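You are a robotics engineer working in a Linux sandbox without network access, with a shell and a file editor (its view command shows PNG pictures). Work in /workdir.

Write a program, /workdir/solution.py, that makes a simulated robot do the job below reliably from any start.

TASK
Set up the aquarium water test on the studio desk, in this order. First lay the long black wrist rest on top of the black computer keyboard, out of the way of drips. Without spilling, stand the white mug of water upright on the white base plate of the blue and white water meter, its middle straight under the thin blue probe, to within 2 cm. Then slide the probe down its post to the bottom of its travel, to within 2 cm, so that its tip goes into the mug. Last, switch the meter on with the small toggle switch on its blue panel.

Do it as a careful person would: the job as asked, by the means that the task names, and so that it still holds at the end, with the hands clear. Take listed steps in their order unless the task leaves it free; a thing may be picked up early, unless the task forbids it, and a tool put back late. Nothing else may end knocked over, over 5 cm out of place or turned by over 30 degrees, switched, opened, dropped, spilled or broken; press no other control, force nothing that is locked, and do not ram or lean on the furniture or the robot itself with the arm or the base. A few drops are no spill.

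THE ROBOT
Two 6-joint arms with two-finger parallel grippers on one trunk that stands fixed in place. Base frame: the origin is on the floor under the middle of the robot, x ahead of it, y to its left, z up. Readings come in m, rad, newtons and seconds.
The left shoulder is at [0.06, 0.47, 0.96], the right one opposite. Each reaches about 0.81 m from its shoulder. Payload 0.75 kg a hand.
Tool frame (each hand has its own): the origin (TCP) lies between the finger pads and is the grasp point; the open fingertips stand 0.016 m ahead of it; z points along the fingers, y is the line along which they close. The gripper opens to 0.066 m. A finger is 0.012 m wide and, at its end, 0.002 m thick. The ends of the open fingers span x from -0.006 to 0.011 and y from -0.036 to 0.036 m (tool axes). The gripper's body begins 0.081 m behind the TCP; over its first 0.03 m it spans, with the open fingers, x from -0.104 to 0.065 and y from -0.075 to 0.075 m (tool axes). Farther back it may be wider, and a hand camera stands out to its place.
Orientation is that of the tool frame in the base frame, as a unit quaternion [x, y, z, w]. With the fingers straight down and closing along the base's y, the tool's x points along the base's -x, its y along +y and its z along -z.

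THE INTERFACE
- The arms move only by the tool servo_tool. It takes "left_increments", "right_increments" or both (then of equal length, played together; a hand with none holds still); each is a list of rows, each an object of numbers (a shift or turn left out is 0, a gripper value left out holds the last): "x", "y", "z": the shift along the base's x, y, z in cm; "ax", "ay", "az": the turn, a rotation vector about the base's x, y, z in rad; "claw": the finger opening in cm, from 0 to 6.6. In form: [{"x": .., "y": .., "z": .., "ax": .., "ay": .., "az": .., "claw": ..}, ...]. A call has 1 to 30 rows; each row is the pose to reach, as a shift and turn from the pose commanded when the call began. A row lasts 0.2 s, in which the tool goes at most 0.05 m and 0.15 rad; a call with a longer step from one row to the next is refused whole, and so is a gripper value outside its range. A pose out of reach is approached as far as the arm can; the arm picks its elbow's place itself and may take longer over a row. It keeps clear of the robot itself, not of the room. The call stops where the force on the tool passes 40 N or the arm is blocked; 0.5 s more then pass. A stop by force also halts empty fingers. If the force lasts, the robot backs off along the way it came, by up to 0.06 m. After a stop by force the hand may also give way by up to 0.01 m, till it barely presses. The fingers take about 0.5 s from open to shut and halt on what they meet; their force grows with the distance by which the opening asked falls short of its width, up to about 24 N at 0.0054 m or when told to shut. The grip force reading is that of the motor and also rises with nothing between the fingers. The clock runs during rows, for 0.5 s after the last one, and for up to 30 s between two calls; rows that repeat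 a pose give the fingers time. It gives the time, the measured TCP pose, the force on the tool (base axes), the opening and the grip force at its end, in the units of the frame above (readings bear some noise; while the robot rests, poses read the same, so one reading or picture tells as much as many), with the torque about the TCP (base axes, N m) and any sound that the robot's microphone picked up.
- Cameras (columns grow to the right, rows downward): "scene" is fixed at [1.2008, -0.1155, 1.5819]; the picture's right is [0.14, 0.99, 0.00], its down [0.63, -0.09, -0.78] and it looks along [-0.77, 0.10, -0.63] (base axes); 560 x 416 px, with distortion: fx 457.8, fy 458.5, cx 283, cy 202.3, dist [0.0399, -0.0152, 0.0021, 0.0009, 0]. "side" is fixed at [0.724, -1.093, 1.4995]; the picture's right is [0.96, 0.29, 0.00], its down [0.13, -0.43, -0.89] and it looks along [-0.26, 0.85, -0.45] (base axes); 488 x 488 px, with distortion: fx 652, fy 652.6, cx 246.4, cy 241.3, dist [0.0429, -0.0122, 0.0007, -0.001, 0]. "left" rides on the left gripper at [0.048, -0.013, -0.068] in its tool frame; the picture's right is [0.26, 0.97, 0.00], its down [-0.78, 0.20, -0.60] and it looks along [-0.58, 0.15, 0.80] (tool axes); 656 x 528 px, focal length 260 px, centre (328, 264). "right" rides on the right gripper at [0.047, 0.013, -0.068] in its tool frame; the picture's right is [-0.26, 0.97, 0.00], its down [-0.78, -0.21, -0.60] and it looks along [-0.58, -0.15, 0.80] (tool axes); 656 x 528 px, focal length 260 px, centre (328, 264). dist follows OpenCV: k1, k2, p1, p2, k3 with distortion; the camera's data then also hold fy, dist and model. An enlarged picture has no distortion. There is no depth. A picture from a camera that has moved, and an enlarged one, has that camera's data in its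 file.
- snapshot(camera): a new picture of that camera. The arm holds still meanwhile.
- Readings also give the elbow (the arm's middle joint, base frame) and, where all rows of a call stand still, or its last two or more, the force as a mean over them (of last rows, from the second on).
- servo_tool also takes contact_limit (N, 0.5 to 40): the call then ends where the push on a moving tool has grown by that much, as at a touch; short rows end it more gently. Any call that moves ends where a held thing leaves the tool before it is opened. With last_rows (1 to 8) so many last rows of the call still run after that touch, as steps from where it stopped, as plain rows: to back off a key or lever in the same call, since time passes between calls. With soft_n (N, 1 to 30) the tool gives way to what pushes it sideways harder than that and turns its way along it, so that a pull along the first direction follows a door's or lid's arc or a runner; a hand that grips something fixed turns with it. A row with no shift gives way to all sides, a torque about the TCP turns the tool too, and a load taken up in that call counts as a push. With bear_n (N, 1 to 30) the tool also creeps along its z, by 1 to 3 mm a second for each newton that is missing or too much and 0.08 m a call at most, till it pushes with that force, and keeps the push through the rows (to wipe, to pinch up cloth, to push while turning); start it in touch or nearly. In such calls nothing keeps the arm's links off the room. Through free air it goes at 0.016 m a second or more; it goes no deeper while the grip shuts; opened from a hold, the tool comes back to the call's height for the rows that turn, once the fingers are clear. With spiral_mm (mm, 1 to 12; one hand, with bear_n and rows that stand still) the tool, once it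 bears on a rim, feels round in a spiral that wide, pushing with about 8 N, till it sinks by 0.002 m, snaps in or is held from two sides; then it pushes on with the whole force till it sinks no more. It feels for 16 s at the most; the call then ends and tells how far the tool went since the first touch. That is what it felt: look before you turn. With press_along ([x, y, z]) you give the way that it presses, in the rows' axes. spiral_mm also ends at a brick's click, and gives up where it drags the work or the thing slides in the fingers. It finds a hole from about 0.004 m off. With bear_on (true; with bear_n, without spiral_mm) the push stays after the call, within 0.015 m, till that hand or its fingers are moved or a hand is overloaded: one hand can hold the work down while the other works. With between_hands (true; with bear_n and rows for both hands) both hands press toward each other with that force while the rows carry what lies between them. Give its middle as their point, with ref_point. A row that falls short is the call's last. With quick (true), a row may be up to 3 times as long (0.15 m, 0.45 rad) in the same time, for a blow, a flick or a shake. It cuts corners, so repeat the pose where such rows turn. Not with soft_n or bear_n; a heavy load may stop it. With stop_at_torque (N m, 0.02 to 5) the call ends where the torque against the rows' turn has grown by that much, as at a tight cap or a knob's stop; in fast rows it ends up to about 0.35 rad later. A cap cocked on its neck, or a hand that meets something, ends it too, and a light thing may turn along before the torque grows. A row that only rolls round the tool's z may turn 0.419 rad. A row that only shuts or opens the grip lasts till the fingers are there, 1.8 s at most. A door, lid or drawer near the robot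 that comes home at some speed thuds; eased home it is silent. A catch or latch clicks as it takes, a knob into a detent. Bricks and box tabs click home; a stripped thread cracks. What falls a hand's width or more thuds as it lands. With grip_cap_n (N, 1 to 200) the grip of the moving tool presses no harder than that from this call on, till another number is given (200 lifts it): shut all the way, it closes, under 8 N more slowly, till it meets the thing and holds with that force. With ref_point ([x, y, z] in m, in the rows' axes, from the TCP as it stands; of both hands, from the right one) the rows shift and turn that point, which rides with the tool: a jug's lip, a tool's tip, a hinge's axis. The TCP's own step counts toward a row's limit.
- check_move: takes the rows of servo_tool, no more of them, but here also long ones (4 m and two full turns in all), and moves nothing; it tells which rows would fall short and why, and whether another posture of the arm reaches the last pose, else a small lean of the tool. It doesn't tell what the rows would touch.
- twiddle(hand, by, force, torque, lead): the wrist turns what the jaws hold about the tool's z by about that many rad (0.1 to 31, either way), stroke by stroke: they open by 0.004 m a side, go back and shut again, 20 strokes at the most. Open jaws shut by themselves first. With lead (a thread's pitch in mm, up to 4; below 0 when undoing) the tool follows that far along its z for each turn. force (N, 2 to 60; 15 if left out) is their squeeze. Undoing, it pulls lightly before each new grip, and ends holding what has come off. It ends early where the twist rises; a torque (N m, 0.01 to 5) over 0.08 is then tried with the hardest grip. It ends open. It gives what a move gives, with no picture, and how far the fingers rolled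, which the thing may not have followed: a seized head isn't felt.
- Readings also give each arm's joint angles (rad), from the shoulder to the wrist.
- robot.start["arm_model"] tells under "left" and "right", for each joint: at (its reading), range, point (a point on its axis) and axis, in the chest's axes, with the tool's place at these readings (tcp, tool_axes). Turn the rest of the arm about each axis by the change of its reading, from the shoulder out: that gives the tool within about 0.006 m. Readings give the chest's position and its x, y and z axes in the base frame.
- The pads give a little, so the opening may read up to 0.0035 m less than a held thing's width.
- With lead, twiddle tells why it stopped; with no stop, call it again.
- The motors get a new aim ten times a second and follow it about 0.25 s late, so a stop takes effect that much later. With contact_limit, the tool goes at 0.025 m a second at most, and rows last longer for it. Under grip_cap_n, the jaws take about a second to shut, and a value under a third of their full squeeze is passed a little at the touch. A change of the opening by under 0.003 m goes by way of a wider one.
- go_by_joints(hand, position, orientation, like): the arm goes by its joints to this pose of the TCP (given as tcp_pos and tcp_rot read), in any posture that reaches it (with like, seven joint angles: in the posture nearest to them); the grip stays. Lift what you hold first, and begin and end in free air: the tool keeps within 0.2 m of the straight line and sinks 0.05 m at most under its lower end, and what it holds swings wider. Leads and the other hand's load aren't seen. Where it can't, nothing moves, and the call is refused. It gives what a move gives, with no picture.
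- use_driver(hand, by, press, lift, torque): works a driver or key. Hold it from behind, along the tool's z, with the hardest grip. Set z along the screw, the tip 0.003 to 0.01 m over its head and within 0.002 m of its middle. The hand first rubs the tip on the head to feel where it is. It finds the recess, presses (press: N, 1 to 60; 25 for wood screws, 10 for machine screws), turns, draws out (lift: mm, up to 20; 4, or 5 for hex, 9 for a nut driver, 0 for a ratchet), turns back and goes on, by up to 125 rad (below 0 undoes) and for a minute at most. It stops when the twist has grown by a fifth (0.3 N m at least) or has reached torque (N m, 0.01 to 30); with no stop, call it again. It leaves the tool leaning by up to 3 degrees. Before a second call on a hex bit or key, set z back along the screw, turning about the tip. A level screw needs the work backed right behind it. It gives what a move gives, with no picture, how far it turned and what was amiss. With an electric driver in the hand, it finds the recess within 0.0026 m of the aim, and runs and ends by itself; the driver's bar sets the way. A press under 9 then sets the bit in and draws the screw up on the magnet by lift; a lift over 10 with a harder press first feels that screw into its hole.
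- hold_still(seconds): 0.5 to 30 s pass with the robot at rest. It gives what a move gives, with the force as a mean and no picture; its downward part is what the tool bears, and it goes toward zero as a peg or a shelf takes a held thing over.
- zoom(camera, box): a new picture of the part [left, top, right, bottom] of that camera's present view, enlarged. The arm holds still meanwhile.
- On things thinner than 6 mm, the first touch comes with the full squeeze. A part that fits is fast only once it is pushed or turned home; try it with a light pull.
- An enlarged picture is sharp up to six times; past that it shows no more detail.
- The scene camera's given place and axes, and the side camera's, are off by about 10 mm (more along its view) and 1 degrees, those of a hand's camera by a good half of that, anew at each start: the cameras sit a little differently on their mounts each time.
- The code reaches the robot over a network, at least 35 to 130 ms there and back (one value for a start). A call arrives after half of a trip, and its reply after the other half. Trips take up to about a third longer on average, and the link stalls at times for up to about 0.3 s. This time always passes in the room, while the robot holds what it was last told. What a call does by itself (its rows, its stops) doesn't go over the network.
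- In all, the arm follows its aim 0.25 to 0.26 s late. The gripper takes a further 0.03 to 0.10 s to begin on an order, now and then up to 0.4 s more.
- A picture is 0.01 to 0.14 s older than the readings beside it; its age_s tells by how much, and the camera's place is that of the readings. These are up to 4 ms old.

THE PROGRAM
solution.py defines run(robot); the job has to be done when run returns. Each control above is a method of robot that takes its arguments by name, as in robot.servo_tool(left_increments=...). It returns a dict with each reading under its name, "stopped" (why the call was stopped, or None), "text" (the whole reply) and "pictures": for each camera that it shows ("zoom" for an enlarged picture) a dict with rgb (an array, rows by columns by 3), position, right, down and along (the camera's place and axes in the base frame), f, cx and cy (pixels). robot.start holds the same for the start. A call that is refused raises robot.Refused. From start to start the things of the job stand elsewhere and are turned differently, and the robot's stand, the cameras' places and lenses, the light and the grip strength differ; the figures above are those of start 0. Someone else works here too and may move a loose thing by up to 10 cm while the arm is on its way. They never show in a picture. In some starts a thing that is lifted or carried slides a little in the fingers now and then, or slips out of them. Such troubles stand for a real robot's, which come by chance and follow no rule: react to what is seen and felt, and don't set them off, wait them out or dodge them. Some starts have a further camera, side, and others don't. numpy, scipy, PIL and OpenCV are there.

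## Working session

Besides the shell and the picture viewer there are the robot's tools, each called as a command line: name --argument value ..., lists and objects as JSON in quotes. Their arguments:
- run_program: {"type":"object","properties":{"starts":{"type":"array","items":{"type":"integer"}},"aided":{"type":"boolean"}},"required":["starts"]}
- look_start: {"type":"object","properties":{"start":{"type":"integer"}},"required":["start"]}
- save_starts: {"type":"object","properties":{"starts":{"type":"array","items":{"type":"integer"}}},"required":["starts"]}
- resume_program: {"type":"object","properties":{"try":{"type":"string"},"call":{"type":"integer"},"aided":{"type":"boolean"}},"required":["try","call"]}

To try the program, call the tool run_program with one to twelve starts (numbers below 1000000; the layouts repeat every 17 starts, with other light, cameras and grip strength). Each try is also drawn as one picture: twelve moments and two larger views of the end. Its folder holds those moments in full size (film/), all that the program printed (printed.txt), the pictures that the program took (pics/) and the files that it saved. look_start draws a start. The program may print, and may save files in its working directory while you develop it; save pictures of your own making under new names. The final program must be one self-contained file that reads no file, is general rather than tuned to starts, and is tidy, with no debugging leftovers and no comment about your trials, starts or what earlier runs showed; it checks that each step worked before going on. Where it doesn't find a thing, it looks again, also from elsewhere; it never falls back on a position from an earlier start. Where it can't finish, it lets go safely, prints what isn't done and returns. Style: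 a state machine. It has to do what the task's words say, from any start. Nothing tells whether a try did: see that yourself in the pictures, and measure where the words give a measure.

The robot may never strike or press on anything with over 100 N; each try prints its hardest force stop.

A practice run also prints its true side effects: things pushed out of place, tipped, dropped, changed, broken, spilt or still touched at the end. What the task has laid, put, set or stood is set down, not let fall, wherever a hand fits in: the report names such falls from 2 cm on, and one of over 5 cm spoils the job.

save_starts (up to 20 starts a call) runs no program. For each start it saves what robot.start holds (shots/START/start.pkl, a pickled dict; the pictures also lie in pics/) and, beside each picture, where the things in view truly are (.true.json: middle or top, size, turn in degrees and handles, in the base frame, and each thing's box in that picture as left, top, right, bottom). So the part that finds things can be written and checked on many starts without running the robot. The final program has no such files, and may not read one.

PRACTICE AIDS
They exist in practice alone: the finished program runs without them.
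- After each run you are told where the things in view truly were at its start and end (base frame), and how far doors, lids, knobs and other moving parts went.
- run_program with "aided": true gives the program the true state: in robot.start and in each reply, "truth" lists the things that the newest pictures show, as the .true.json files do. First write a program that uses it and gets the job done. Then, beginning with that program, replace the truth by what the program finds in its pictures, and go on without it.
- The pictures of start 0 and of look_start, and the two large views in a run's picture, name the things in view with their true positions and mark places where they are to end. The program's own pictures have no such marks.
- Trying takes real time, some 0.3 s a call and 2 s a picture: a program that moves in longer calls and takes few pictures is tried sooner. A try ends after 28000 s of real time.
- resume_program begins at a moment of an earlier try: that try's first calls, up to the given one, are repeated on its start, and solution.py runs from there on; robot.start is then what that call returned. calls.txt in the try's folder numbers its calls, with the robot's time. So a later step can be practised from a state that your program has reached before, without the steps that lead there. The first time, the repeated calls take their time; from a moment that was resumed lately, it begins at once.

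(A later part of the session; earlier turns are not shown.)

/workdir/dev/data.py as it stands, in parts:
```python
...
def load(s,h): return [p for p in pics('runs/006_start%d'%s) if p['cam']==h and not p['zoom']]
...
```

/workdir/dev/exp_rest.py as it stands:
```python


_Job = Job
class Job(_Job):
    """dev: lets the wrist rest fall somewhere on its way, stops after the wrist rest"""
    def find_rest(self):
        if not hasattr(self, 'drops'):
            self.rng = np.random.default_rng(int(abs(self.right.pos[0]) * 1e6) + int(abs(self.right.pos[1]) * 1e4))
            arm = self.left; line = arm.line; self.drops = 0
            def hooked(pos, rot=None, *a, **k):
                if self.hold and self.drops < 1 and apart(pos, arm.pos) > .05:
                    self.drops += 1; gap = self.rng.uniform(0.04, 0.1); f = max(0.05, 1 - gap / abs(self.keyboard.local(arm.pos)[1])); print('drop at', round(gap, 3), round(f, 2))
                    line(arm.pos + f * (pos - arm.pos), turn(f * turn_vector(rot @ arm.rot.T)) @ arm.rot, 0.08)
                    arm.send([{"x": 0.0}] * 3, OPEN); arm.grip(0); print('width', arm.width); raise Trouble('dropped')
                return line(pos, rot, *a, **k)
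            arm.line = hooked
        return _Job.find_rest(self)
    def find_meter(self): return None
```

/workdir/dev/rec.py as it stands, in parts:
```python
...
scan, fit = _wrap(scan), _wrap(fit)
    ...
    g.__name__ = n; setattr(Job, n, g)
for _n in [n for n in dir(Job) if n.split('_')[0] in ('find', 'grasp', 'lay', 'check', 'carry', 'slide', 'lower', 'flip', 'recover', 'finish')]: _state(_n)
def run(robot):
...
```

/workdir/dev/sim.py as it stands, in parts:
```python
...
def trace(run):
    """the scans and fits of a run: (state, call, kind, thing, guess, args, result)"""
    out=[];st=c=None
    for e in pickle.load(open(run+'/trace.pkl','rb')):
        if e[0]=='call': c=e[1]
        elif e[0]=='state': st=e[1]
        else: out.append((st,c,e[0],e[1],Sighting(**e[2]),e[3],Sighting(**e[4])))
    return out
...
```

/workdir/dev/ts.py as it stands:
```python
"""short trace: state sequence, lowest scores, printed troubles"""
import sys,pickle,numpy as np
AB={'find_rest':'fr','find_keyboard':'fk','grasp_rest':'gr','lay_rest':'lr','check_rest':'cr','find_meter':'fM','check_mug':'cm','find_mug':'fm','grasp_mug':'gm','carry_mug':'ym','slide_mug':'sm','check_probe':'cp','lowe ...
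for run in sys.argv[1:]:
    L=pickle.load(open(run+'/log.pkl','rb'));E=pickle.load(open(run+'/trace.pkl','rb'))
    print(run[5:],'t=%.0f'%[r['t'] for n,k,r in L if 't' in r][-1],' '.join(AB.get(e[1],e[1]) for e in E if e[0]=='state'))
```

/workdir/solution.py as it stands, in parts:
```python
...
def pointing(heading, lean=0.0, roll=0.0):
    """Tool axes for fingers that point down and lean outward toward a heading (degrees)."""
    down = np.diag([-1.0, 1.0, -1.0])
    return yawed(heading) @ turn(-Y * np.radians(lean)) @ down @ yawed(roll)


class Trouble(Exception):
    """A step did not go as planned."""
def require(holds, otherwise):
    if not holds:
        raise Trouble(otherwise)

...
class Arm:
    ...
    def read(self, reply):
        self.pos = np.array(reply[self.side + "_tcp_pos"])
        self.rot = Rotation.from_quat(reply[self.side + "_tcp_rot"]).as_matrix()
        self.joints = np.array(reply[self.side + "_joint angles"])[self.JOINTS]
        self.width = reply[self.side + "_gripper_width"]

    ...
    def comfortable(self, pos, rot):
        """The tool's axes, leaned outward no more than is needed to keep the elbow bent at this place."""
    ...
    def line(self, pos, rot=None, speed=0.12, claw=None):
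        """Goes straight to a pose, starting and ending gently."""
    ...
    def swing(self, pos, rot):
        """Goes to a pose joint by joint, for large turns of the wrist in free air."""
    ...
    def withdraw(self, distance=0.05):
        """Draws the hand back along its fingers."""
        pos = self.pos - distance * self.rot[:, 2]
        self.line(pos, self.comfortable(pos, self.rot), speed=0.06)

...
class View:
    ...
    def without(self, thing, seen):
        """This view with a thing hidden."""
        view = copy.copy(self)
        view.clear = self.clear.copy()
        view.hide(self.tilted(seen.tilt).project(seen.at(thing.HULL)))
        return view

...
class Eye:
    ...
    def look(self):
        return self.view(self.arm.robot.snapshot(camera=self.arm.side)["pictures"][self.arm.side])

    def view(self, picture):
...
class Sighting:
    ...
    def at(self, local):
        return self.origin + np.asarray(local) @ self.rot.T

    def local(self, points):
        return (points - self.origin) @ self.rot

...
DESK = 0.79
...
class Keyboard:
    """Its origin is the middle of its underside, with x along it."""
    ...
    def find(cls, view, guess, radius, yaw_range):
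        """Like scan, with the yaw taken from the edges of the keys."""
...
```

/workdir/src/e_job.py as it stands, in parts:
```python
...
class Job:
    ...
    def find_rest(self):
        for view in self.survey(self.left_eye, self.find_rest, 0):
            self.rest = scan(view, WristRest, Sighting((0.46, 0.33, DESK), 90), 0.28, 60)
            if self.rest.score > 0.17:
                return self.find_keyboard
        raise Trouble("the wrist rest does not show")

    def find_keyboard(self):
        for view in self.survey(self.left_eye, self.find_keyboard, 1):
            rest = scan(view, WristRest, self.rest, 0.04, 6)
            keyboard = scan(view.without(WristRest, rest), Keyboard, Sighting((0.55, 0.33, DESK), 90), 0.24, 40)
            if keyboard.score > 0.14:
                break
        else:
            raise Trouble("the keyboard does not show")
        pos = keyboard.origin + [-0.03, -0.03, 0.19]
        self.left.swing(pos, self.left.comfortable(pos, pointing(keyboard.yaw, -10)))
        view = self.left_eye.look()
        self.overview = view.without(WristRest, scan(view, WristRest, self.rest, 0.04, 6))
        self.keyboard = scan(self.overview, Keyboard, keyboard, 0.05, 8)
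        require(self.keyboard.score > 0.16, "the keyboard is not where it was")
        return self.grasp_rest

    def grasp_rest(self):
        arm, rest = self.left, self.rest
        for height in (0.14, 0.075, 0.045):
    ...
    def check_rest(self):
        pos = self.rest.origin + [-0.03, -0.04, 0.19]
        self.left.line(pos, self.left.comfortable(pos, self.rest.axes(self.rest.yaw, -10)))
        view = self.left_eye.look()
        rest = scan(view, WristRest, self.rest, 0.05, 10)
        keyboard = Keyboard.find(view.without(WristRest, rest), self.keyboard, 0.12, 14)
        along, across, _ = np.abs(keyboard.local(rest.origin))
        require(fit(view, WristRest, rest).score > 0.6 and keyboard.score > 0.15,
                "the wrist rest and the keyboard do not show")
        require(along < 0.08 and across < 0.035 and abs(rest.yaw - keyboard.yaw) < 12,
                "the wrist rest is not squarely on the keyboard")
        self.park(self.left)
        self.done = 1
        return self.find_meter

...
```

run_program --starts '[112,113,114,115,116,117]' --aided true

```text
start 112: the program ran to its end; ended at 139 s after 84 calls; force stops 0; side effects: none; picture: runs/016_start112/film.png
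truly, at the start (base frame, m): wrist rest middle [0.435, 0.402, 0.798], turned 89.0 degrees; computer keyboard middle [0.575, 0.322, 0.801], turned -89.0 degrees; mug middle [0.389, -0.065, 0.837], turned -90.0 degrees; water meter sample stand top [0.52, -0.246, 0.802], turned -90.0 degrees; water meter probe middle [0.548, -0.246, 1.03], slid to 0.0011 (shut 0.0, open 0.103); water meter power switch middle [0.499, -0.336, 0.854], turned to -0.0 degrees (shut 0.0, open 50.0); water meter read button middle [0.505, -0.383, 0.845], slid to -0.0 (shut 0.0, open 0.002); computer keyboard space bar key middle [0.519, 0.396, 0.806], slid to -0.0 (shut 0.0, open 0.002); stage piano a sharp one key middle [0.327, 0.462, 0.736], turned to -0.0 degrees (shut 0.0, open 3.0); stage piano g sharp one key middle [0.327, 0.488, 0.736], turned to -0.0 degrees (shut 0.0, open 3.0); stage piano f sharp one key middle [0.327, 0.515, 0.736], turned to -0.0 degrees (shut 0.0, open 3.0); computer keyboard z key middle [0.539, 0.504, 0.806], slid to -0.0 (shut 0.0, open 0.002); stage piano c sharp two key middle [0.327, 0.42, 0.736], turned to -0.0 degrees (shut 0.0, open 3.0); stage piano c sharp six key middle [0.327, -0.241, 0.736], turned to -0.0 degrees (shut 0.0, open 3.0); stage piano a sharp five key middle [0.327, -0.199, 0.736], turned to -0.0 degrees (shut 0.0, open 3.0); stage piano a one key middle [0.29, 0.476, 0.728], turned to -0.0 degrees (shut 0.0, open 3.0)
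truly, at the end (base frame, m): wrist rest middle [0.558, 0.338, 0.815], turned 90.0 degrees; computer keyboard middle [0.575, 0.322, 0.801], turned -89.0 degrees; mug middle [0.389, -0.065, 0.837], turned -90.0 degrees; water meter sample stand top [0.52, -0.246, 0.802], turned -90.0 degrees; water meter probe middle [0.548, -0.246, 1.03], slid to 0.0011 (shut 0.0, open 0.103); water meter power switch middle [0.499, -0.336, 0.854], turned to -0.0 degrees (shut 0.0, open 50.0); computer keyboard space bar key middle [0.519, 0.396, 0.805], slid to 0.0016 (shut 0.0, open 0.002); computer keyboard z key middle [0.54, 0.504, 0.806], slid to -0.0 (shut 0.0, open 0.002); stage piano a sharp one key middle [0.327, 0.462, 0.736], turned to -0.0 degrees (shut 0.0, open 3.0); stage piano g sharp one key middle [0.327, 0.488, 0.736], turned to -0.0 degrees (shut 0.0, open 3.0); computer keyboard s key middle [0.561, 0.487, 0.806], slid to -0.0 (shut 0.0, open 0.002); stage piano f sharp one key middle [0.327, 0.515, 0.736], turned to -0.0 degrees (shut 0.0, open 3.0); stage piano c sharp two key middle [0.327, 0.42, 0.736], turned to -0.0 degrees (shut 0.0, open 3.0); stage piano d sharp two key middle [0.327, 0.392, 0.736], turned to -0.0 degrees (shut 0.0, open 3.0); stage piano d sharp one key middle [0.327, 0.557, 0.736], turned to -0.0 degrees (shut 0.0, open 3.0); stage piano a one key middle [0.29, 0.476, 0.728], turned to -0.0 degrees (shut 0.0, open 3.0)
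truly, parts that move: water meter probe slides from 0 (shut) to 103 (open) mm: 1.1 at the start, 1.1 to 1.1 on the way, 1.1 at the end; water meter power switch turns from 0 (shut) to 50 (open) degrees: -0 at the start, -0 to -0 on the way, -0 at the end; water meter read button slides from 0 (shut) to 2 (open) mm: -0 at the start, -0 to -0 on the way, -0 at the end; computer keyboard space bar key slides from 0 (shut) to 2 (open) mm: -0 at the start, -0 to 2 on the way, 1.6 at the end; stage piano a sharp one key turns from 0 (shut) to 3 (open) degrees: -0 at the start, -0 to -0 on the way, -0 at the end; stage piano g sharp one key turns from 0 (shut) to 3 (open) degrees: -0 at the start, -0 to -0 on the way, -0 at the end; stage piano f sharp one key turns from 0 (shut) to 3 (open) degrees: -0 at the start, -0 to -0 on the way, -0 at the end; computer keyboard z key slides from 0 (shut) to 2 (open) mm: -0 at the start, -0 to 2 on the way, -0 at the end
drop at 0.062 0.58
   [20] None heard: click, click, click, click
width 0.0
lay_rest: dropped
grasp_rest: the wrist rest is not where it was
   [50] None heard: click
grasp_rest: the fingers missed the wrist rest
   [55] None heard: click
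   [80] None heard: click

start 113: the program ran to its end; ended at 253 s after 145 calls; force stops 0; side effects: wrist rest was let fall 2 cm into its place; picture: runs/016_start113/film.png
truly, at the start (base frame, m): wrist rest middle [0.465, 0.33, 0.798], turned -89.0 degrees; computer keyboard middle [0.575, 0.322, 0.801], turned -89.0 degrees; mug middle [0.381, -0.164, 0.837], turned -90.0 degrees; water meter sample stand top [0.52, -0.246, 0.802], turned -90.0 degrees; water meter probe middle [0.548, -0.246, 1.03], slid to 0.0011 (shut 0.0, open 0.103); water meter power switch middle [0.5, -0.336, 0.854], turned to -0.0 degrees (shut 0.0, open 50.0); water meter read button middle [0.505, -0.383, 0.845], slid to -0.0 (shut 0.0, open 0.002); computer keyboard space bar key middle [0.519, 0.396, 0.806], slid to -0.0 (shut 0.0, open 0.002); stage piano a sharp one key middle [0.327, 0.462, 0.736], turned to -0.0 degrees (shut 0.0, open 3.0); stage piano g sharp one key middle [0.327, 0.488, 0.736], turned to -0.0 degrees (shut 0.0, open 3.0); computer keyboard z key middle [0.539, 0.504, 0.806], slid to -0.0 (shut 0.0, open 0.002); stage piano f sharp one key middle [0.327, 0.515, 0.736], turned to -0.0 degrees (shut 0.0, open 3.0); stage piano c sharp two key middle [0.327, 0.42, 0.736], turned to -0.0 degrees (shut 0.0, open 3.0); stage piano a sharp five key middle [0.327, -0.199, 0.736], turned to -0.0 degrees (shut 0.0, open 3.0); stage piano c sharp six key middle [0.327, -0.241, 0.736], turned to -0.0 degrees (shut 0.0, open 3.0); stage piano a one key middle [0.289, 0.476, 0.728], turned to -0.0 degrees (shut 0.0, open 3.0)
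truly, at the end (base frame, m): wrist rest middle [0.484, 0.33, 0.807], turned -89.0 degrees; computer keyboard middle [0.575, 0.322, 0.801], turned -89.0 degrees; mug middle [0.381, -0.164, 0.837], turned -90.0 degrees; water meter sample stand top [0.52, -0.246, 0.802], turned -90.0 degrees; water meter probe middle [0.548, -0.246, 1.03], slid to 0.0011 (shut 0.0, open 0.103); water meter power switch middle [0.5, -0.336, 0.854], turned to -0.0 degrees (shut 0.0, open 50.0); computer keyboard space bar key middle [0.519, 0.396, 0.806], slid to 0.0005 (shut 0.0, open 0.002); computer keyboard z key middle [0.539, 0.504, 0.806], slid to -0.0 (shut 0.0, open 0.002); stage piano a sharp one key middle [0.327, 0.462, 0.736], turned to -0.0 degrees (shut 0.0, open 3.0); stage piano g sharp one key middle [0.327, 0.488, 0.736], turned to -0.0 degrees (shut 0.0, open 3.0); computer keyboard s key middle [0.561, 0.488, 0.806], slid to -0.0 (shut 0.0, open 0.002); stage piano f sharp one key middle [0.327, 0.515, 0.736], turned to -0.0 degrees (shut 0.0, open 3.0); stage piano c sharp two key middle [0.327, 0.42, 0.736], turned to -0.0 degrees (shut 0.0, open 3.0); stage piano d sharp two key middle [0.327, 0.392, 0.736], turned to -0.0 degrees (shut 0.0, open 3.0); stage piano a one key middle [0.289, 0.476, 0.728], turned to -0.0 degrees (shut 0.0, open 3.0); stage piano d sharp one key middle [0.327, 0.557, 0.736], turned to -0.0 degrees (shut 0.0, open 3.0)
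truly, parts that move: water meter probe slides from 0 (shut) to 103 (open) mm: 1.1 at the start, 1.1 to 1.1 on the way, 1.1 at the end; water meter power switch turns from 0 (shut) to 50 (open) degrees: -0 at the start, -0 to -0 on the way, -0 at the end; water meter read button slides from 0 (shut) to 2 (open) mm: -0 at the start, -0 to -0 on the way, -0 at the end; computer keyboard space bar key slides from 0 (shut) to 2 (open) mm: -0 at the start, -0 to 0.5 on the way, 0.5 at the end; stage piano a sharp one key turns from 0 (shut) to 3 (open) degrees: -0 at the start, -0 to -0 on the way, -0 at the end; stage piano g sharp one key turns from 0 (shut) to 3 (open) degrees: -0 at the start, -0 to -0 on the way, -0 at the end; computer keyboard z key slides from 0 (shut) to 2 (open) mm: -0 at the start, -0 to -0 on the way, -0 at the end; stage piano f sharp one key turns from 0 (shut) to 3 (open) degrees: -0 at the start, -0 to -0 on the way, -0 at the end
drop at 0.073 0.41
   [23] None heard: click, click, click
width 0.0
lay_rest: dropped
grasp_rest: the fingers missed the wrist rest
grasp_rest: the wrist rest is not where it was
grasp_rest: the wrist rest is not where it was
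grasp_rest: the wrist rest is not where it was
grasp_rest: the wrist rest is not where it was
grasp_rest: the wrist rest is not where it was
grasp_rest: the wrist rest is not where it was
Not done: laying the wrist rest on the keyboard; standing the mug under the probe; lowering the probe; switching the meter on

start 114: the program ran to its end; ended at 235 s after 143 calls; force stops 0; side effects: wrist rest was let fall 3 cm into its place; picture: runs/016_start114/film.png
truly, at the start (base frame, m): wrist rest middle [0.454, 0.387, 0.798], turned -81.0 degrees; computer keyboard middle [0.625, 0.322, 0.801], turned -89.0 degrees; mug middle [0.447, -0.243, 0.837], turned -90.0 degrees; water meter sample stand top [0.57, -0.246, 0.802], turned -90.0 degrees; water meter probe middle [0.598, -0.246, 1.03], slid to 0.0011 (shut 0.0, open 0.103); water meter power switch middle [0.55, -0.336, 0.854], turned to -0.0 degrees (shut 0.0, open 50.0); stage piano a sharp one key middle [0.377, 0.462, 0.736], turned to -0.0 degrees (shut 0.0, open 3.0); stage piano g sharp one key middle [0.377, 0.488, 0.736], turned to -0.0 degrees (shut 0.0, open 3.0); stage piano a one key middle [0.339, 0.476, 0.728], turned to -0.0 degrees (shut 0.0, open 3.0); stage piano f sharp one key middle [0.377, 0.515, 0.736], turned to -0.0 degrees (shut 0.0, open 3.0); stage piano b one key middle [0.34, 0.451, 0.728], turned to -0.0 degrees (shut 0.0, open 3.0); stage piano c sharp two key middle [0.377, 0.42, 0.736], turned to -0.0 degrees (shut 0.0, open 3.0); stage piano g one key middle [0.339, 0.501, 0.728], turned to -0.0 degrees (shut 0.0, open 3.0); stage piano c two key middle [0.341, 0.432, 0.728], turned to -0.0 degrees (shut 0.0, open 3.0); stage piano g sharp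 five key middle [0.377, -0.172, 0.736], turned to -0.0 degrees (shut 0.0, open 3.0); stage piano a sharp five key middle [0.377, -0.199, 0.736], turned to -0.0 degrees (shut 0.0, open 3.0)
truly, at the end (base frame, m): wrist rest middle [0.52, 0.35, 0.805], turned -89.0 degrees; computer keyboard middle [0.625, 0.322, 0.801], turned -89.0 degrees; mug middle [0.447, -0.243, 0.837], turned -90.0 degrees; water meter sample stand top [0.57, -0.246, 0.802], turned -90.0 degrees; water meter probe middle [0.598, -0.246, 1.03], slid to 0.0011 (shut 0.0, open 0.103); water meter power switch middle [0.55, -0.336, 0.854], turned to -0.0 degrees (shut 0.0, open 50.0); stage piano a sharp one key middle [0.377, 0.462, 0.736], turned to -0.0 degrees (shut 0.0, open 3.0); stage piano g sharp one key middle [0.377, 0.488, 0.736], turned to -0.0 degrees (shut 0.0, open 3.0); stage piano f sharp one key middle [0.377, 0.515, 0.736], turned to -0.0 degrees (shut 0.0, open 3.0); stage piano c sharp two key middle [0.377, 0.42, 0.736], turned to -0.0 degrees (shut 0.0, open 3.0); stage piano a one key middle [0.339, 0.476, 0.728], turned to -0.0 degrees (shut 0.0, open 3.0); stage piano b one key middle [0.34, 0.451, 0.728], turned to -0.0 degrees (shut 0.0, open 3.0); stage piano g one key middle [0.339, 0.501, 0.728], turned to -0.0 degrees (shut 0.0, open 3.0); stage piano c two key middle [0.341, 0.432, 0.728], turned to -0.0 degrees (shut 0.0, open 3.0); stage piano d sharp two key middle [0.377, 0.392, 0.736], turned to -0.0 degrees (shut 0.0, open 3.0); stage piano f one key middle [0.34, 0.526, 0.728], turned to -0.0 degrees (shut 0.0, open 3.0)
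truly, parts that move: water meter probe slides from 0 (shut) to 103 (open) mm: 1.1 at the start, 1.1 to 1.1 on the way, 1.1 at the end; water meter power switch turns from 0 (shut) to 50 (open) degrees: -0 at the start, -0 to -0 on the way, -0 at the end; stage piano a sharp one key turns from 0 (shut) to 3 (open) degrees: -0 at the start, -0 to -0 on the way, -0 at the end; stage piano g sharp one key turns from 0 (shut) to 3 (open) degrees: -0 at the start, -0 to -0 on the way, -0 at the end; stage piano a one key turns from 0 (shut) to 3 (open) degrees: -0 at the start, -0 to -0 on the way, -0 at the end; stage piano f sharp one key turns from 0 (shut) to 3 (open) degrees: -0 at the start, -0 to -0 on the way, -0 at the end; stage piano b one key turns from 0 (shut) to 3 (open) degrees: -0 at the start, -0 to -0 on the way, -0 at the end; stage piano c sharp two key turns from 0 (shut) to 3 (open) degrees: -0 at the start, -0 to -0 on the way, -0 at the end
drop at 0.091 0.49
   [21] None heard: click, click
width 0.0
lay_rest: dropped
grasp_rest: the wrist rest is not where it was
grasp_rest: the fingers are not around the wrist rest
grasp_rest: the wrist rest is not where it was
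grasp_rest: the wrist rest is not where it was
grasp_rest: the wrist rest is not where it was
grasp_rest: the fingers are not around the wrist rest
grasp_rest: the wrist rest is not where it was
Not done: laying the wrist rest on the keyboard; standing the mug under the probe; lowering the probe; switching the meter on

start 115: the program ran to its end; ended at 84 s after 53 calls; force stops 0; side effects: none; picture: runs/016_start115/film.png
truly, at the start (base frame, m): wrist rest middle [0.369, 0.441, 0.798], turned 80.0 degrees; computer keyboard middle [0.575, 0.372, 0.801], turned -89.0 degrees; mug middle [0.396, -0.097, 0.837], turned -90.0 degrees; water meter sample stand top [0.52, -0.196, 0.802], turned -90.0 degrees; water meter probe middle [0.548, -0.196, 1.03], slid to 0.0011 (shut 0.0, open 0.103); water meter power switch middle [0.499, -0.286, 0.854], turned to -0.0 degrees (shut 0.0, open 50.0); stage piano d sharp four key middle [0.327, 0.111, 0.736], turned to -0.0 degrees (shut 0.0, open 3.0); stage piano c sharp four key middle [0.327, 0.139, 0.736], turned to -0.0 degrees (shut 0.0, open 3.0); stage piano f sharp four key middle [0.327, 0.069, 0.736], turned to -0.0 degrees (shut 0.0, open 3.0); stage piano e four key middle [0.291, 0.099, 0.728], turned to -0.0 degrees (shut 0.0, open 3.0); stage piano d four key middle [0.292, 0.125, 0.728], turned to -0.0 degrees (shut 0.0, open 3.0); stage piano g sharp four key middle [0.327, 0.043, 0.736], turned to -0.0 degrees (shut 0.0, open 3.0); stage piano f four key middle [0.29, 0.08, 0.728], turned to -0.0 degrees (shut 0.0, open 3.0); stage piano g sharp five key middle [0.327, -0.123, 0.736], turned to -0.0 degrees (shut 0.0, open 3.0); stage piano a sharp three key middle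 [0.327, 0.181, 0.736], turned to -0.0 degrees (shut 0.0, open 3.0); stage piano a sharp five key middle [0.327, -0.149, 0.736], turned to -0.0 degrees (shut 0.0, open 3.0)
truly, at the end (base frame, m): wrist rest middle [0.549, 0.355, 0.814], turned 90.0 degrees; computer keyboard middle [0.575, 0.372, 0.801], turned -89.0 degrees; mug middle [0.396, -0.097, 0.837], turned -90.0 degrees; water meter sample stand top [0.52, -0.196, 0.802], turned -90.0 degrees; water meter probe middle [0.548, -0.196, 1.03], slid to 0.0011 (shut 0.0, open 0.103); water meter power switch middle [0.499, -0.286, 0.854], turned to -0.0 degrees (shut 0.0, open 50.0); computer keyboard space bar key middle [0.519, 0.446, 0.805], slid to 0.0015 (shut 0.0, open 0.002); computer keyboard z key middle [0.539, 0.554, 0.806], slid to -0.0 (shut 0.0, open 0.002); stage piano c sharp two key middle [0.327, 0.47, 0.736], turned to -0.0 degrees (shut 0.0, open 3.0); stage piano d sharp two key middle [0.327, 0.442, 0.736], turned to -0.0 degrees (shut 0.0, open 3.0); stage piano a sharp one key middle [0.327, 0.512, 0.736], turned to -0.0 degrees (shut 0.0, open 3.0); stage piano g sharp one key middle [0.327, 0.538, 0.736], turned to -0.0 degrees (shut 0.0, open 3.0); stage piano f sharp two key middle [0.327, 0.399, 0.736], turned to -0.0 degrees (shut 0.0, open 3.0); computer keyboard s key middle [0.561, 0.537, 0.806], slid to -0.0 (shut 0.0, open 0.002); stage piano c two key middle [0.291, 0.481, 0.728], turned to -0.0 degrees (shut 0.0, open 3.0); stage piano d two key middle [0.292, 0.456, 0.728], turned to -0.0 degrees (shut 0.0, open 3.0)
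truly, parts that move: water meter probe slides from 0 (shut) to 103 (open) mm: 1.1 at the start, 1.1 to 1.1 on the way, 1.1 at the end; water meter power switch turns from 0 (shut) to 50 (open) degrees: -0 at the start, -0 to -0 on the way, -0 at the end; stage piano d sharp four key turns from 0 (shut) to 3 (open) degrees: -0 at the start, -0 to -0 on the way, -0 at the end; stage piano c sharp four key turns from 0 (shut) to 3 (open) degrees: -0 at the start, -0 to -0 on the way, -0 at the end; stage piano f sharp four key turns from 0 (shut) to 3 (open) degrees: -0 at the start, -0 to -0 on the way, -0 at the end; stage piano e four key turns from 0 (shut) to 3 (open) degrees: -0 at the start, -0 to -0 on the way, -0 at the end; stage piano d four key turns from 0 (shut) to 3 (open) degrees: -0 at the start, -0 to -0 on the way, -0 at the end; stage piano g sharp four key turns from 0 (shut) to 3 (open) degrees: -0 at the start, -0 to -0 on the way, -0 at the end
drop at 0.044 0.78
   [21] None heard: click, click, click
width 0.0
lay_rest: dropped
   [49] None heard: click

start 116: the program ran to its end; ended at 123 s after 79 calls; force stops 0; side effects: none; picture: runs/016_start116/film.png
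truly, at the start (base frame, m): wrist rest middle [0.406, 0.217, 0.798], turned 88.0 degrees; computer keyboard middle [0.551, 0.246, 0.801], turned 94.0 degrees; mug middle [0.389, -0.244, 0.837], turned -90.0 degrees; water meter sample stand top [0.52, -0.296, 0.802], turned -90.0 degrees; water meter probe middle [0.548, -0.296, 1.03], slid to 0.0011 (shut 0.0, open 0.103); water meter power switch middle [0.5, -0.386, 0.854], turned to -0.0 degrees (shut 0.0, open 50.0); water meter read button middle [0.505, -0.433, 0.845], slid to -0.0 (shut 0.0, open 0.002); stage piano f sharp one key middle [0.327, 0.465, 0.736], turned to -0.0 degrees (shut 0.0, open 3.0); stage piano g sharp one key middle [0.327, 0.438, 0.736], turned to -0.0 degrees (shut 0.0, open 3.0); stage piano d sharp one key middle [0.327, 0.507, 0.736], turned to -0.0 degrees (shut 0.0, open 3.0); water meter middle [0.535, -0.351, 0.931], turned -90.0 degrees; stage piano a sharp one key middle [0.327, 0.412, 0.736], turned to -0.0 degrees (shut 0.0, open 3.0); stage piano d sharp six key middle [0.327, -0.319, 0.736], turned to -0.0 degrees (shut 0.0, open 3.0); stage piano f sharp six key middle [0.327, -0.361, 0.736], turned to -0.0 degrees (shut 0.0, open 3.0); stage piano c sharp one key middle [0.327, 0.535, 0.736], turned to -0.0 degrees (shut 0.0, open 3.0); stage piano c sharp six key middle [0.327, -0.291, 0.736], turned to -0.0 degrees (shut 0.0, open 3.0)
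truly, at the end (base frame, m): wrist rest middle [0.525, 0.27, 0.818], turned 95.0 degrees; computer keyboard middle [0.551, 0.246, 0.801], turned 94.0 degrees; mug middle [0.389, -0.244, 0.837], turned -90.0 degrees; water meter sample stand top [0.52, -0.296, 0.802], turned -90.0 degrees; water meter probe middle [0.548, -0.296, 1.03], slid to 0.0011 (shut 0.0, open 0.103); water meter power switch middle [0.5, -0.386, 0.854], turned to -0.0 degrees (shut 0.0, open 50.0); stage piano f sharp one key middle [0.327, 0.465, 0.736], turned to -0.0 degrees (shut 0.0, open 3.0); stage piano g sharp one key middle [0.327, 0.438, 0.736], turned to -0.0 degrees (shut 0.0, open 3.0); stage piano d sharp one key middle [0.327, 0.507, 0.736], turned to -0.0 degrees (shut 0.0, open 3.0); water meter read button middle [0.505, -0.433, 0.845], slid to -0.0 (shut 0.0, open 0.002); stage piano a sharp one key middle [0.327, 0.412, 0.736], turned to -0.0 degrees (shut 0.0, open 3.0); stage piano c sharp one key middle [0.327, 0.535, 0.736], turned to -0.0 degrees (shut 0.0, open 3.0); stage piano f one key middle [0.29, 0.476, 0.728], turned to -0.0 degrees (shut 0.0, open 3.0); stage piano g one key middle [0.289, 0.451, 0.728], turned to -0.0 degrees (shut 0.0, open 3.0); stage piano e one key middle [0.291, 0.495, 0.728], turned to -0.0 degrees (shut 0.0, open 3.0); stage piano a one key middle [0.289, 0.426, 0.728], turned to -0.0 degrees (shut 0.0, open 3.0)
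truly, parts that move: water meter probe slides from 0 (shut) to 103 (open) mm: 1.1 at the start, 1.1 to 1.1 on the way, 1.1 at the end; water meter power switch turns from 0 (shut) to 50 (open) degrees: -0 at the start, -0 to -0 on the way, -0 at the end; water meter read button slides from 0 (shut) to 2 (open) mm: -0 at the start, -0 to -0 on the way, -0 at the end; stage piano f sharp one key turns from 0 (shut) to 3 (open) degrees: -0 at the start, -0 to -0 on the way, -0 at the end; stage piano g sharp one key turns from 0 (shut) to 3 (open) degrees: -0 at the start, -0 to -0 on the way, -0 at the end; stage piano d sharp one key turns from 0 (shut) to 3 (open) degrees: -0 at the start, -0 to -0 on the way, -0 at the end; stage piano a sharp one key turns from 0 (shut) to 3 (open) degrees: -0 at the start, -0 to -0 on the way, -0 at the end; stage piano d sharp six key turns from 0 (shut) to 3 (open) degrees: -0 at the start, -0 to -0 on the way, -0 at the end
   [21] stopped in row 6 (left hand): the held thing left the tool; the commanded pose is now the measured one stopped in row 6 (left hand): the held thing left the tool; the commanded pose is now the measured one
lay_rest: the left hand was stopped (stopped in row 6 (left hand): the held thing left the tool; the commanded pose is now the measured one)
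drop at 0.055 0.62
width 0.0
lay_rest: dropped
   [75] None heard: click, click

start 117: the program ran to its end; ended at 220 s after 127 calls; force stops 0; side effects: wrist rest was let fall 3 cm into its place; picture: runs/016_start117/film.png
truly, at the start (base frame, m): wrist rest middle [0.463, 0.34, 0.798], turned 84.0 degrees; computer keyboard middle [0.625, 0.272, 0.801], turned -89.0 degrees; mug middle [0.446, -0.136, 0.837], turned -90.0 degrees; water meter sample stand top [0.57, -0.296, 0.802], turned -90.0 degrees; water meter probe middle [0.598, -0.296, 1.03], slid to 0.0011 (shut 0.0, open 0.103); water meter power switch middle [0.549, -0.386, 0.854], turned to -0.0 degrees (shut 0.0, open 50.0); stage piano f sharp one key middle [0.377, 0.465, 0.736], turned to -0.0 degrees (shut 0.0, open 3.0); stage piano g sharp one key middle [0.377, 0.438, 0.736], turned to -0.0 degrees (shut 0.0, open 3.0); stage piano d sharp one key middle [0.377, 0.507, 0.736], turned to -0.0 degrees (shut 0.0, open 3.0); stage piano f one key middle [0.34, 0.476, 0.728], turned to -0.0 degrees (shut 0.0, open 3.0); stage piano g one key middle [0.34, 0.451, 0.728], turned to -0.0 degrees (shut 0.0, open 3.0); stage piano e one key middle [0.341, 0.495, 0.728], turned to -0.0 degrees (shut 0.0, open 3.0); stage piano a sharp one key middle [0.377, 0.412, 0.736], turned to -0.0 degrees (shut 0.0, open 3.0); stage piano c sharp one key middle [0.377, 0.535, 0.736], turned to -0.0 degrees (shut 0.0, open 3.0); stage piano a one key middle [0.34, 0.426, 0.728], turned to -0.0 degrees (shut 0.0, open 3.0); stage piano d one key middle [0.342, 0.521, 0.728], turned to -0.0 degrees (shut 0.0, open 3.0)
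truly, at the end (base frame, m): wrist rest middle [0.532, 0.312, 0.808], turned 88.0 degrees; computer keyboard middle [0.625, 0.272, 0.801], turned -89.0 degrees; mug middle [0.446, -0.136, 0.837], turned -90.0 degrees; water meter sample stand top [0.57, -0.296, 0.802], turned -90.0 degrees; water meter probe middle [0.598, -0.296, 1.03], slid to 0.0011 (shut 0.0, open 0.103); water meter power switch middle [0.549, -0.386, 0.854], turned to -0.0 degrees (shut 0.0, open 50.0); stage piano f sharp one key middle [0.377, 0.465, 0.736], turned to -0.0 degrees (shut 0.0, open 3.0); stage piano d sharp one key middle [0.377, 0.507, 0.736], turned to -0.0 degrees (shut 0.0, open 3.0); stage piano g sharp one key middle [0.377, 0.438, 0.736], turned to -0.0 degrees (shut 0.0, open 3.0); stage piano f one key middle [0.34, 0.476, 0.728], turned to -0.0 degrees (shut 0.0, open 3.0); stage piano a sharp one key middle [0.377, 0.412, 0.736], turned to -0.0 degrees (shut 0.0, open 3.0); stage piano c sharp one key middle [0.377, 0.535, 0.736], turned to -0.0 degrees (shut 0.0, open 3.0); stage piano g one key middle [0.34, 0.451, 0.728], turned to -0.0 degrees (shut 0.0, open 3.0); stage piano e one key middle [0.341, 0.495, 0.728], turned to -0.0 degrees (shut 0.0, open 3.0); stage piano a one key middle [0.34, 0.426, 0.728], turned to -0.0 degrees (shut 0.0, open 3.0); stage piano d one key middle [0.342, 0.521, 0.728], turned to -0.0 degrees (shut 0.0, open 3.0)
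truly, parts that move: water meter probe slides from 0 (shut) to 103 (open) mm: 1.1 at the start, 1.1 to 1.1 on the way, 1.1 at the end; water meter power switch turns from 0 (shut) to 50 (open) degrees: -0 at the start, -0 to -0 on the way, -0 at the end; stage piano f sharp one key turns from 0 (shut) to 3 (open) degrees: -0 at the start, -0 to -0 on the way, -0 at the end; stage piano g sharp one key turns from 0 (shut) to 3 (open) degrees: -0 at the start, -0 to -0 on the way, -0 at the end; stage piano d sharp one key turns from 0 (shut) to 3 (open) degrees: -0 at the start, -0 to -0 on the way, -0 at the end; stage piano f one key turns from 0 (shut) to 3 (open) degrees: -0 at the start, -0 to -0 on the way, -0 at the end; stage piano g one key turns from 0 (shut) to 3 (open) degrees: -0 at the start, -0 to -0 on the way, -0 at the end; stage piano e one key turns from 0 (shut) to 3 (open) degrees: -0 at the start, -0 to -0 on the way, -0 at the end
drop at 0.094 0.42
   [22] None heard: click, click
width 0.0
lay_rest: dropped
grasp_rest: the wrist rest is not where it was
grasp_rest: the wrist rest is not where it was
grasp_rest: the wrist rest is not where it was
grasp_rest: the wrist rest is not where it was
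grasp_rest: the wrist rest is not where it was
grasp_rest: the wrist rest is not where it was
grasp_rest: the wrist rest is not where it was
Not done: laying the wrist rest on the keyboard; standing the mug under the probe; lowering the probe; switching the meter on
```

```bash
cd /workdir && python3 dev/tr.py runs/016_start11[2356] | cut -c1-330 | awk '/==/{n=0} {if(n++<17)print}' | grep -v "^find_rest\|^recover"; python3 - <<'EOF'
import pickle
for s in (112,113,114,115,116,117):
    L=pickle.load(open('/workdir/runs/016_start%d/log.pkl'%s,'rb'));o=[];last=None
    for i,(n,k,r) in enumerate(L):
        for t in r.get('truth',[]):
            if t['name']=='wrist rest' and n=='snapshot':
                x=(tuple(t['centre']),t['yaw'],t.get('tilt'))
                if x!=last: o.append('%d %s %s t%s'%(i,*x))
                last=x
    print(s,o[:7])
EOF
```

```text
== runs/016_start112 t= 139.0
find_keyboard: #4 sWr 0.41 sKe 0.29(-15,22,0) #6 sWr 0.31 sKe 0.25(-6,13,0)
grasp_rest: #9 sWr 0.23 fWr 0.97/76(-5,-6,1) #11 fWr 0.89/73(-1,-3,-1) #13 fWr 0.96/77(-1,1,-1) sKe 0.25(1,15,0) sKe 0.25(1,8,0) #16 fWr 0.97/64(-1,5,-2)
lay_rest:
find_keyboard: #28 sWr 0.40 sKe 0.22(-24,22,0) #30 sWr 0.17 sKe 0.24(-28,7,0)
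grasp_rest: #32 sWr 0.16 fWr 0.66/58(-8,36,-2)
find_keyboard: #39 sWr 0.40 sKe 0.24(-48,10,0) #41 sWr 0.18 sKe 0.23(-27,15,0)
grasp_rest: #43 sWr 0.19 fWr 0.71/69(-2,73,0) #45 fWr 0.71/57(-3,68,-1) #49 fWr 0.71/54(-2,54,-2) sKe 0.23(-24,11,0) sKe 0.23(-23,10,0) #52 fWr 0.79/54(-5,33,-5)
find_keyboard: #60 sWr 0.28 sKe 0.25(-39,13,0) #62 sWr 0.24 sKe 0.23(-27,13,0)
grasp_rest: #64 sWr 0.21 fWr 0.94/76(-2,9,6) #67 fWr 0.94/76(3,6,6) #71 fWr 0.94/74(2,7,4) sKe 0.24(-17,21,0) sKe 0.23(-19,23,0) #74 fWr 0.98/62(1,7,2)
== runs/016_start113 t= 252.8
find_keyboard: #4 sWr 0.43 sKe 0.27(-12,7,0) #6 sWr 0.27 sKe 0.24(-6,1,0)
grasp_rest: #9 sWr 0.26 fWr 0.95/75(-1,-5,2) #12 fWr 0.95/76(0,-3,0) #16 fWr 0.96/75(0,2,-1) sKe 0.25(6,5,0) sKe 0.24(4,7,0) #19 fWr 1.00/61(0,1,-1)
lay_rest:
find_keyboard: #31 sWr 0.35 sKe 0.24(-52,16,0) #33 sWr 0.14 sKe 0.19(-7,1,0)
grasp_rest: #35 sWr 0.15 fWr 0.87/66(-7,-17,8) #38 fWr 0.78/62(-4,-15,4) #42 fWr 0.73/58(-2,-4,-1) sKe 0.24(-17,-3,0) sKe 0.20(5,-1,0) #45 fWr 0.76/44(3,-3,7)
find_keyboard: #53 sWr 0.28 sKe 0.21(-3,7,0) #55 sWr 0.12 sKe 0.19(-1,1,0)
grasp_rest: #57 sWr 0.17 fWr 0.85/66(-14,-5,2) #60 fWr 0.73/57(-10,-8,2) #64 fWr 0.47/36(-8,-10,-1)
find_keyboard: #71 sWr 0.25 sKe 0.20(-51,13,0) #73 sWr 0.13 sKe 0.20(-58,1,0)
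grasp_rest: #75 sWr 0.18 fWr 0.85/71(-19,-4,2) #78 fWr 0.13/10(-14,-9,0)
== runs/016_start115 t= 83.9
find_keyboard: #4 sWr 0.21 sKe 0.27(8,-24,0) #6 sWr 0.25 sKe 0.24(5,-24,0)
grasp_rest: #9 sWr 0.21 fWr 0.97/91(2,-1,-2) #11 fWr 0.96/81(2,5,-2) #14 fWr 1.00/80(2,7,-2) sKe 0.25(-7,-12,0) sKe 0.25(-3,-13,0) #17 fWr 0.95/72(3,9,-2)
lay_rest:
find_keyboard: #29 sWr 0.36 sKe 0.24(-15,-34,0) #31 sWr 0.24 sKe 0.23(-14,-19,0)
grasp_rest: #33 sWr 0.21 fWr 0.93/82(1,-3,2) #36 fWr 0.92/77(1,2,1) #40 fWr 0.88/70(1,4,1) sKe 0.23(-17,-4,0) sKe 0.22(-25,-8,0) #43 fWr 0.84/64(1,6,0)
lay_rest: #47 sKe 0.19(-2,0,0) sKe 0.18(3,-1,0)
check_rest: #52 sWr 0.21 sKe 0.21(0,-5,0) sKe 0.21(1,-6,0) fWr 0.92/92(-5,0,1)
find_meter:
== runs/016_start116 t= 122.9
find_keyboard: #4 sWr 0.15 sKe 0.29(4,26,0) #6 sWr 0.25 sKe 0.26(2,14,0)
grasp_rest: #9 sWr 0.26 fWr 1.00/78(-1,-4,0) #12 fWr 1.00/81(0,-2,-3) #16 fWr 0.99/78(0,0,-4) sKe 0.26(-1,8,0) sKe 0.26(0,7,0) #19 fWr 0.92/68(0,3,-4)
lay_rest:
find_keyboard: #28 sWr 0.42 sKe 0.28(9,27,0) #30 sWr 0.23 sKe 0.25(0,23,0)
grasp_rest: #33 sWr 0.25 fWr 1.00/80(-1,-5,0) #36 fWr 1.00/81(0,-2,-3) #40 fWr 0.97/77(-1,2,-4) sKe 0.26(-2,8,0) sKe 0.25(-4,10,0) #43 fWr 0.92/68(-1,4,-4)
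lay_rest:
find_keyboard: #55 sWr 0.36 sKe 0.19(-27,42,0) #57 sWr 0.26 sKe 0.22(-24,12,0)
grasp_rest: #59 sWr 0.25 fWr 0.95/76(-1,-4,-2) #62 fWr 0.98/80(0,0,-3) #66 fWr 0.96/75(-1,3,-3) sKe 0.22(-27,-3,0) sKe 0.20(-25,-10,0) #69 fWr 0.68/43(2,-33,0)
lay_rest: #73 sKe 0.09(-2,-11,0) sKe 0.12(-144,-15,0)
check_rest: #78 sWr 0.20 sKe 0.23(3,-5,0) sKe 0.21(4,-3,0) fWr 0.72/76(2,43,22)
find_meter:
112 ['2 (0.435, 0.402, 0.798) 89.0 t0', '26 (0.514, 0.355, 0.815) 90.0 t1', '52 (0.519, 0.354, 0.824) 90.0 t22', '58 (0.517, 0.351, 0.815) 90.0 t1', '78 (0.556, 0.336, 0.838) 90.0 t1', '83 (0.558, 0.338, 0.815) 90.0 t1']
113 ['2 (0.465, 0.33, 0.798) -89.0 t0', '19 (0.461, 0.33, 0.798) -89.0 t0', '29 (0.495, 0.331, 0.811) -89.0 t26', '45 (0.489, 0.33, 0.808) -89.0 t21', '51 (0.484, 0.33, 0.807) -89.0 t19']
114 ['2 (0.454, 0.387, 0.798) -81.0 t0', '27 (0.529, 0.35, 0.807) -88.0 t17', '56 (0.523, 0.349, 0.805) -89.0 t15', '61 (0.52, 0.349, 0.805) -89.0 t14', '122 (0.521, 0.349, 0.813) -89.0 t2', '127 (0.52, 0.35, 0.805) -89.0 t14']
115 ['2 (0.369, 0.441, 0.798) 80.0 t0', '27 (0.526, 0.374, 0.814) 87.0 t1', '47 (0.549, 0.358, 0.84) 89.0 t1', '52 (0.549, 0.355, 0.814) 90.0 t1']
116 ['2 (0.406, 0.217, 0.798) 88.0 t0', '26 (0.404, 0.217, 0.798) 88.0 t0', '53 (0.492, 0.238, 0.82) 92.0 t0', '73 (0.524, 0.269, 0.837) 95.0 t1', '78 (0.525, 0.27, 0.818) 95.0 t4']
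117 ['2 (0.463, 0.34, 0.798) 84.0 t0', '28 (0.532, 0.312, 0.808) 88.0 t17']
```

```bash
cd /workdir && python3 - <<'EOF'
p='src/e_job.py';s=open(p).read()
s=s.replace('''            if self.rest.score > 0.17:
                return self.find_keyboard
        raise Trouble("the wrist rest does not show")
''','''            if self.rest.score > 0.17:
                break
        else:
            raise Trouble("the wrist rest does not show")
        if self.visits[self.free_rest] < self.visits[self.grasp_rest]:
            missed = self.visits[self.grasp_rest] > self.visits[self.lay_rest]
            if (0.0 if missed else 0.05) < self.keyboard.local(self.rest.origin)[1] < 0.125:
                return self.free_rest
        return self.find_keyboard

    def free_rest(self):
        """Draws a wrist rest that may lean on the keyboard's edge down onto the desk."""
        arm, pos = self.left, self.rest.origin + Z * 0.14
        arm.swing(pos, arm.comfortable(pos, pointing(self.rest.yaw, -10)))
        rest = scan(self.left_eye.look(), WristRest, self.rest, 0.05, 10)
        require(rest.score > 0.1, "the wrist rest is not where it was")
        for across, height in ((-0.06, 0.06), (-0.06, 0.026), (-0.03, 0.024), (0.0, 0.012), (0.02, 0.01)):
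            pos = np.r_[rest.at(Y * across)[:2], min(self.desk, DESK) + height + self.FINGERTIP[2]]
            arm.line(pos, arm.comfortable(pos, pointing(rest.yaw, -10)), 0.04, claw=0.003)
        arm.withdraw()
        return self.find_rest
''')
s=s.replace('''        keyboard = Keyboard.find(view.without(WristRest, rest), self.keyboard, 0.12, 14)
        along''','''        keyboard = self.keyboard = Keyboard.find(view.without(WristRest, rest), self.keyboard, 0.12, 14)
        along''')
open(p,'w').write(s)
EOF
sed -i "s/('find', 'grasp'/('find', 'free', 'grasp'/" dev/rec.py; sed -i "s/'grasp_rest':'gr'/'grasp_rest':'gr','free_rest':'FREE'/" dev/ts.py
cat > dev/an52.py <<'EOF'
"""the wrist rest relative to the keyboard, at each look, by state"""
import sys,pickle,numpy as np
for run in sys.argv[1:]:
    L=pickle.load(open(run+'/log.pkl','rb'));T={t['name']:t for t in L[0][2]['truth']};o='';last=None
    for e in pickle.load(open(run+'/trace.pkl','rb')):
        if e[0]=='state': st=e[1];o+=' '+st.split('_')[0][:2]+st.split('_')[-1][0] if st in('free_rest','grasp_rest','lay_rest','recover') else ''
        elif e[0]=='call':
            n,k,r=L[e[1]]
            for t in r.get('truth',[]): T[t['name']]=t
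            if 'click' in r['text']: o+='*'
            if st=='free_rest' and n=='servo_tool': o+=' [z%.0f F%s]'%(1e3*(r['left_tcp_pos'][2]-.808),np.round(r['left_contact_force']).astype(int)[[0,2]])
            if n=='snapshot':
                t=T['wrist rest'];x=(round(1e3*(t['centre'][0]-T['computer keyboard']['centre'][0])),round(1e3*(t['centre'][2]-.798)),round(t['yaw']%180),round(t.get('tilt',0)))
                if x!=last: o+=' (x%d z%d y%d t%d)'%x
                last=x
    print(run[5:],o)
EOF
cat src/*.py dev/exp_rest.py dev/rec.py > solution.py; python3 -c "import solution"
```

```text
(no output)
```

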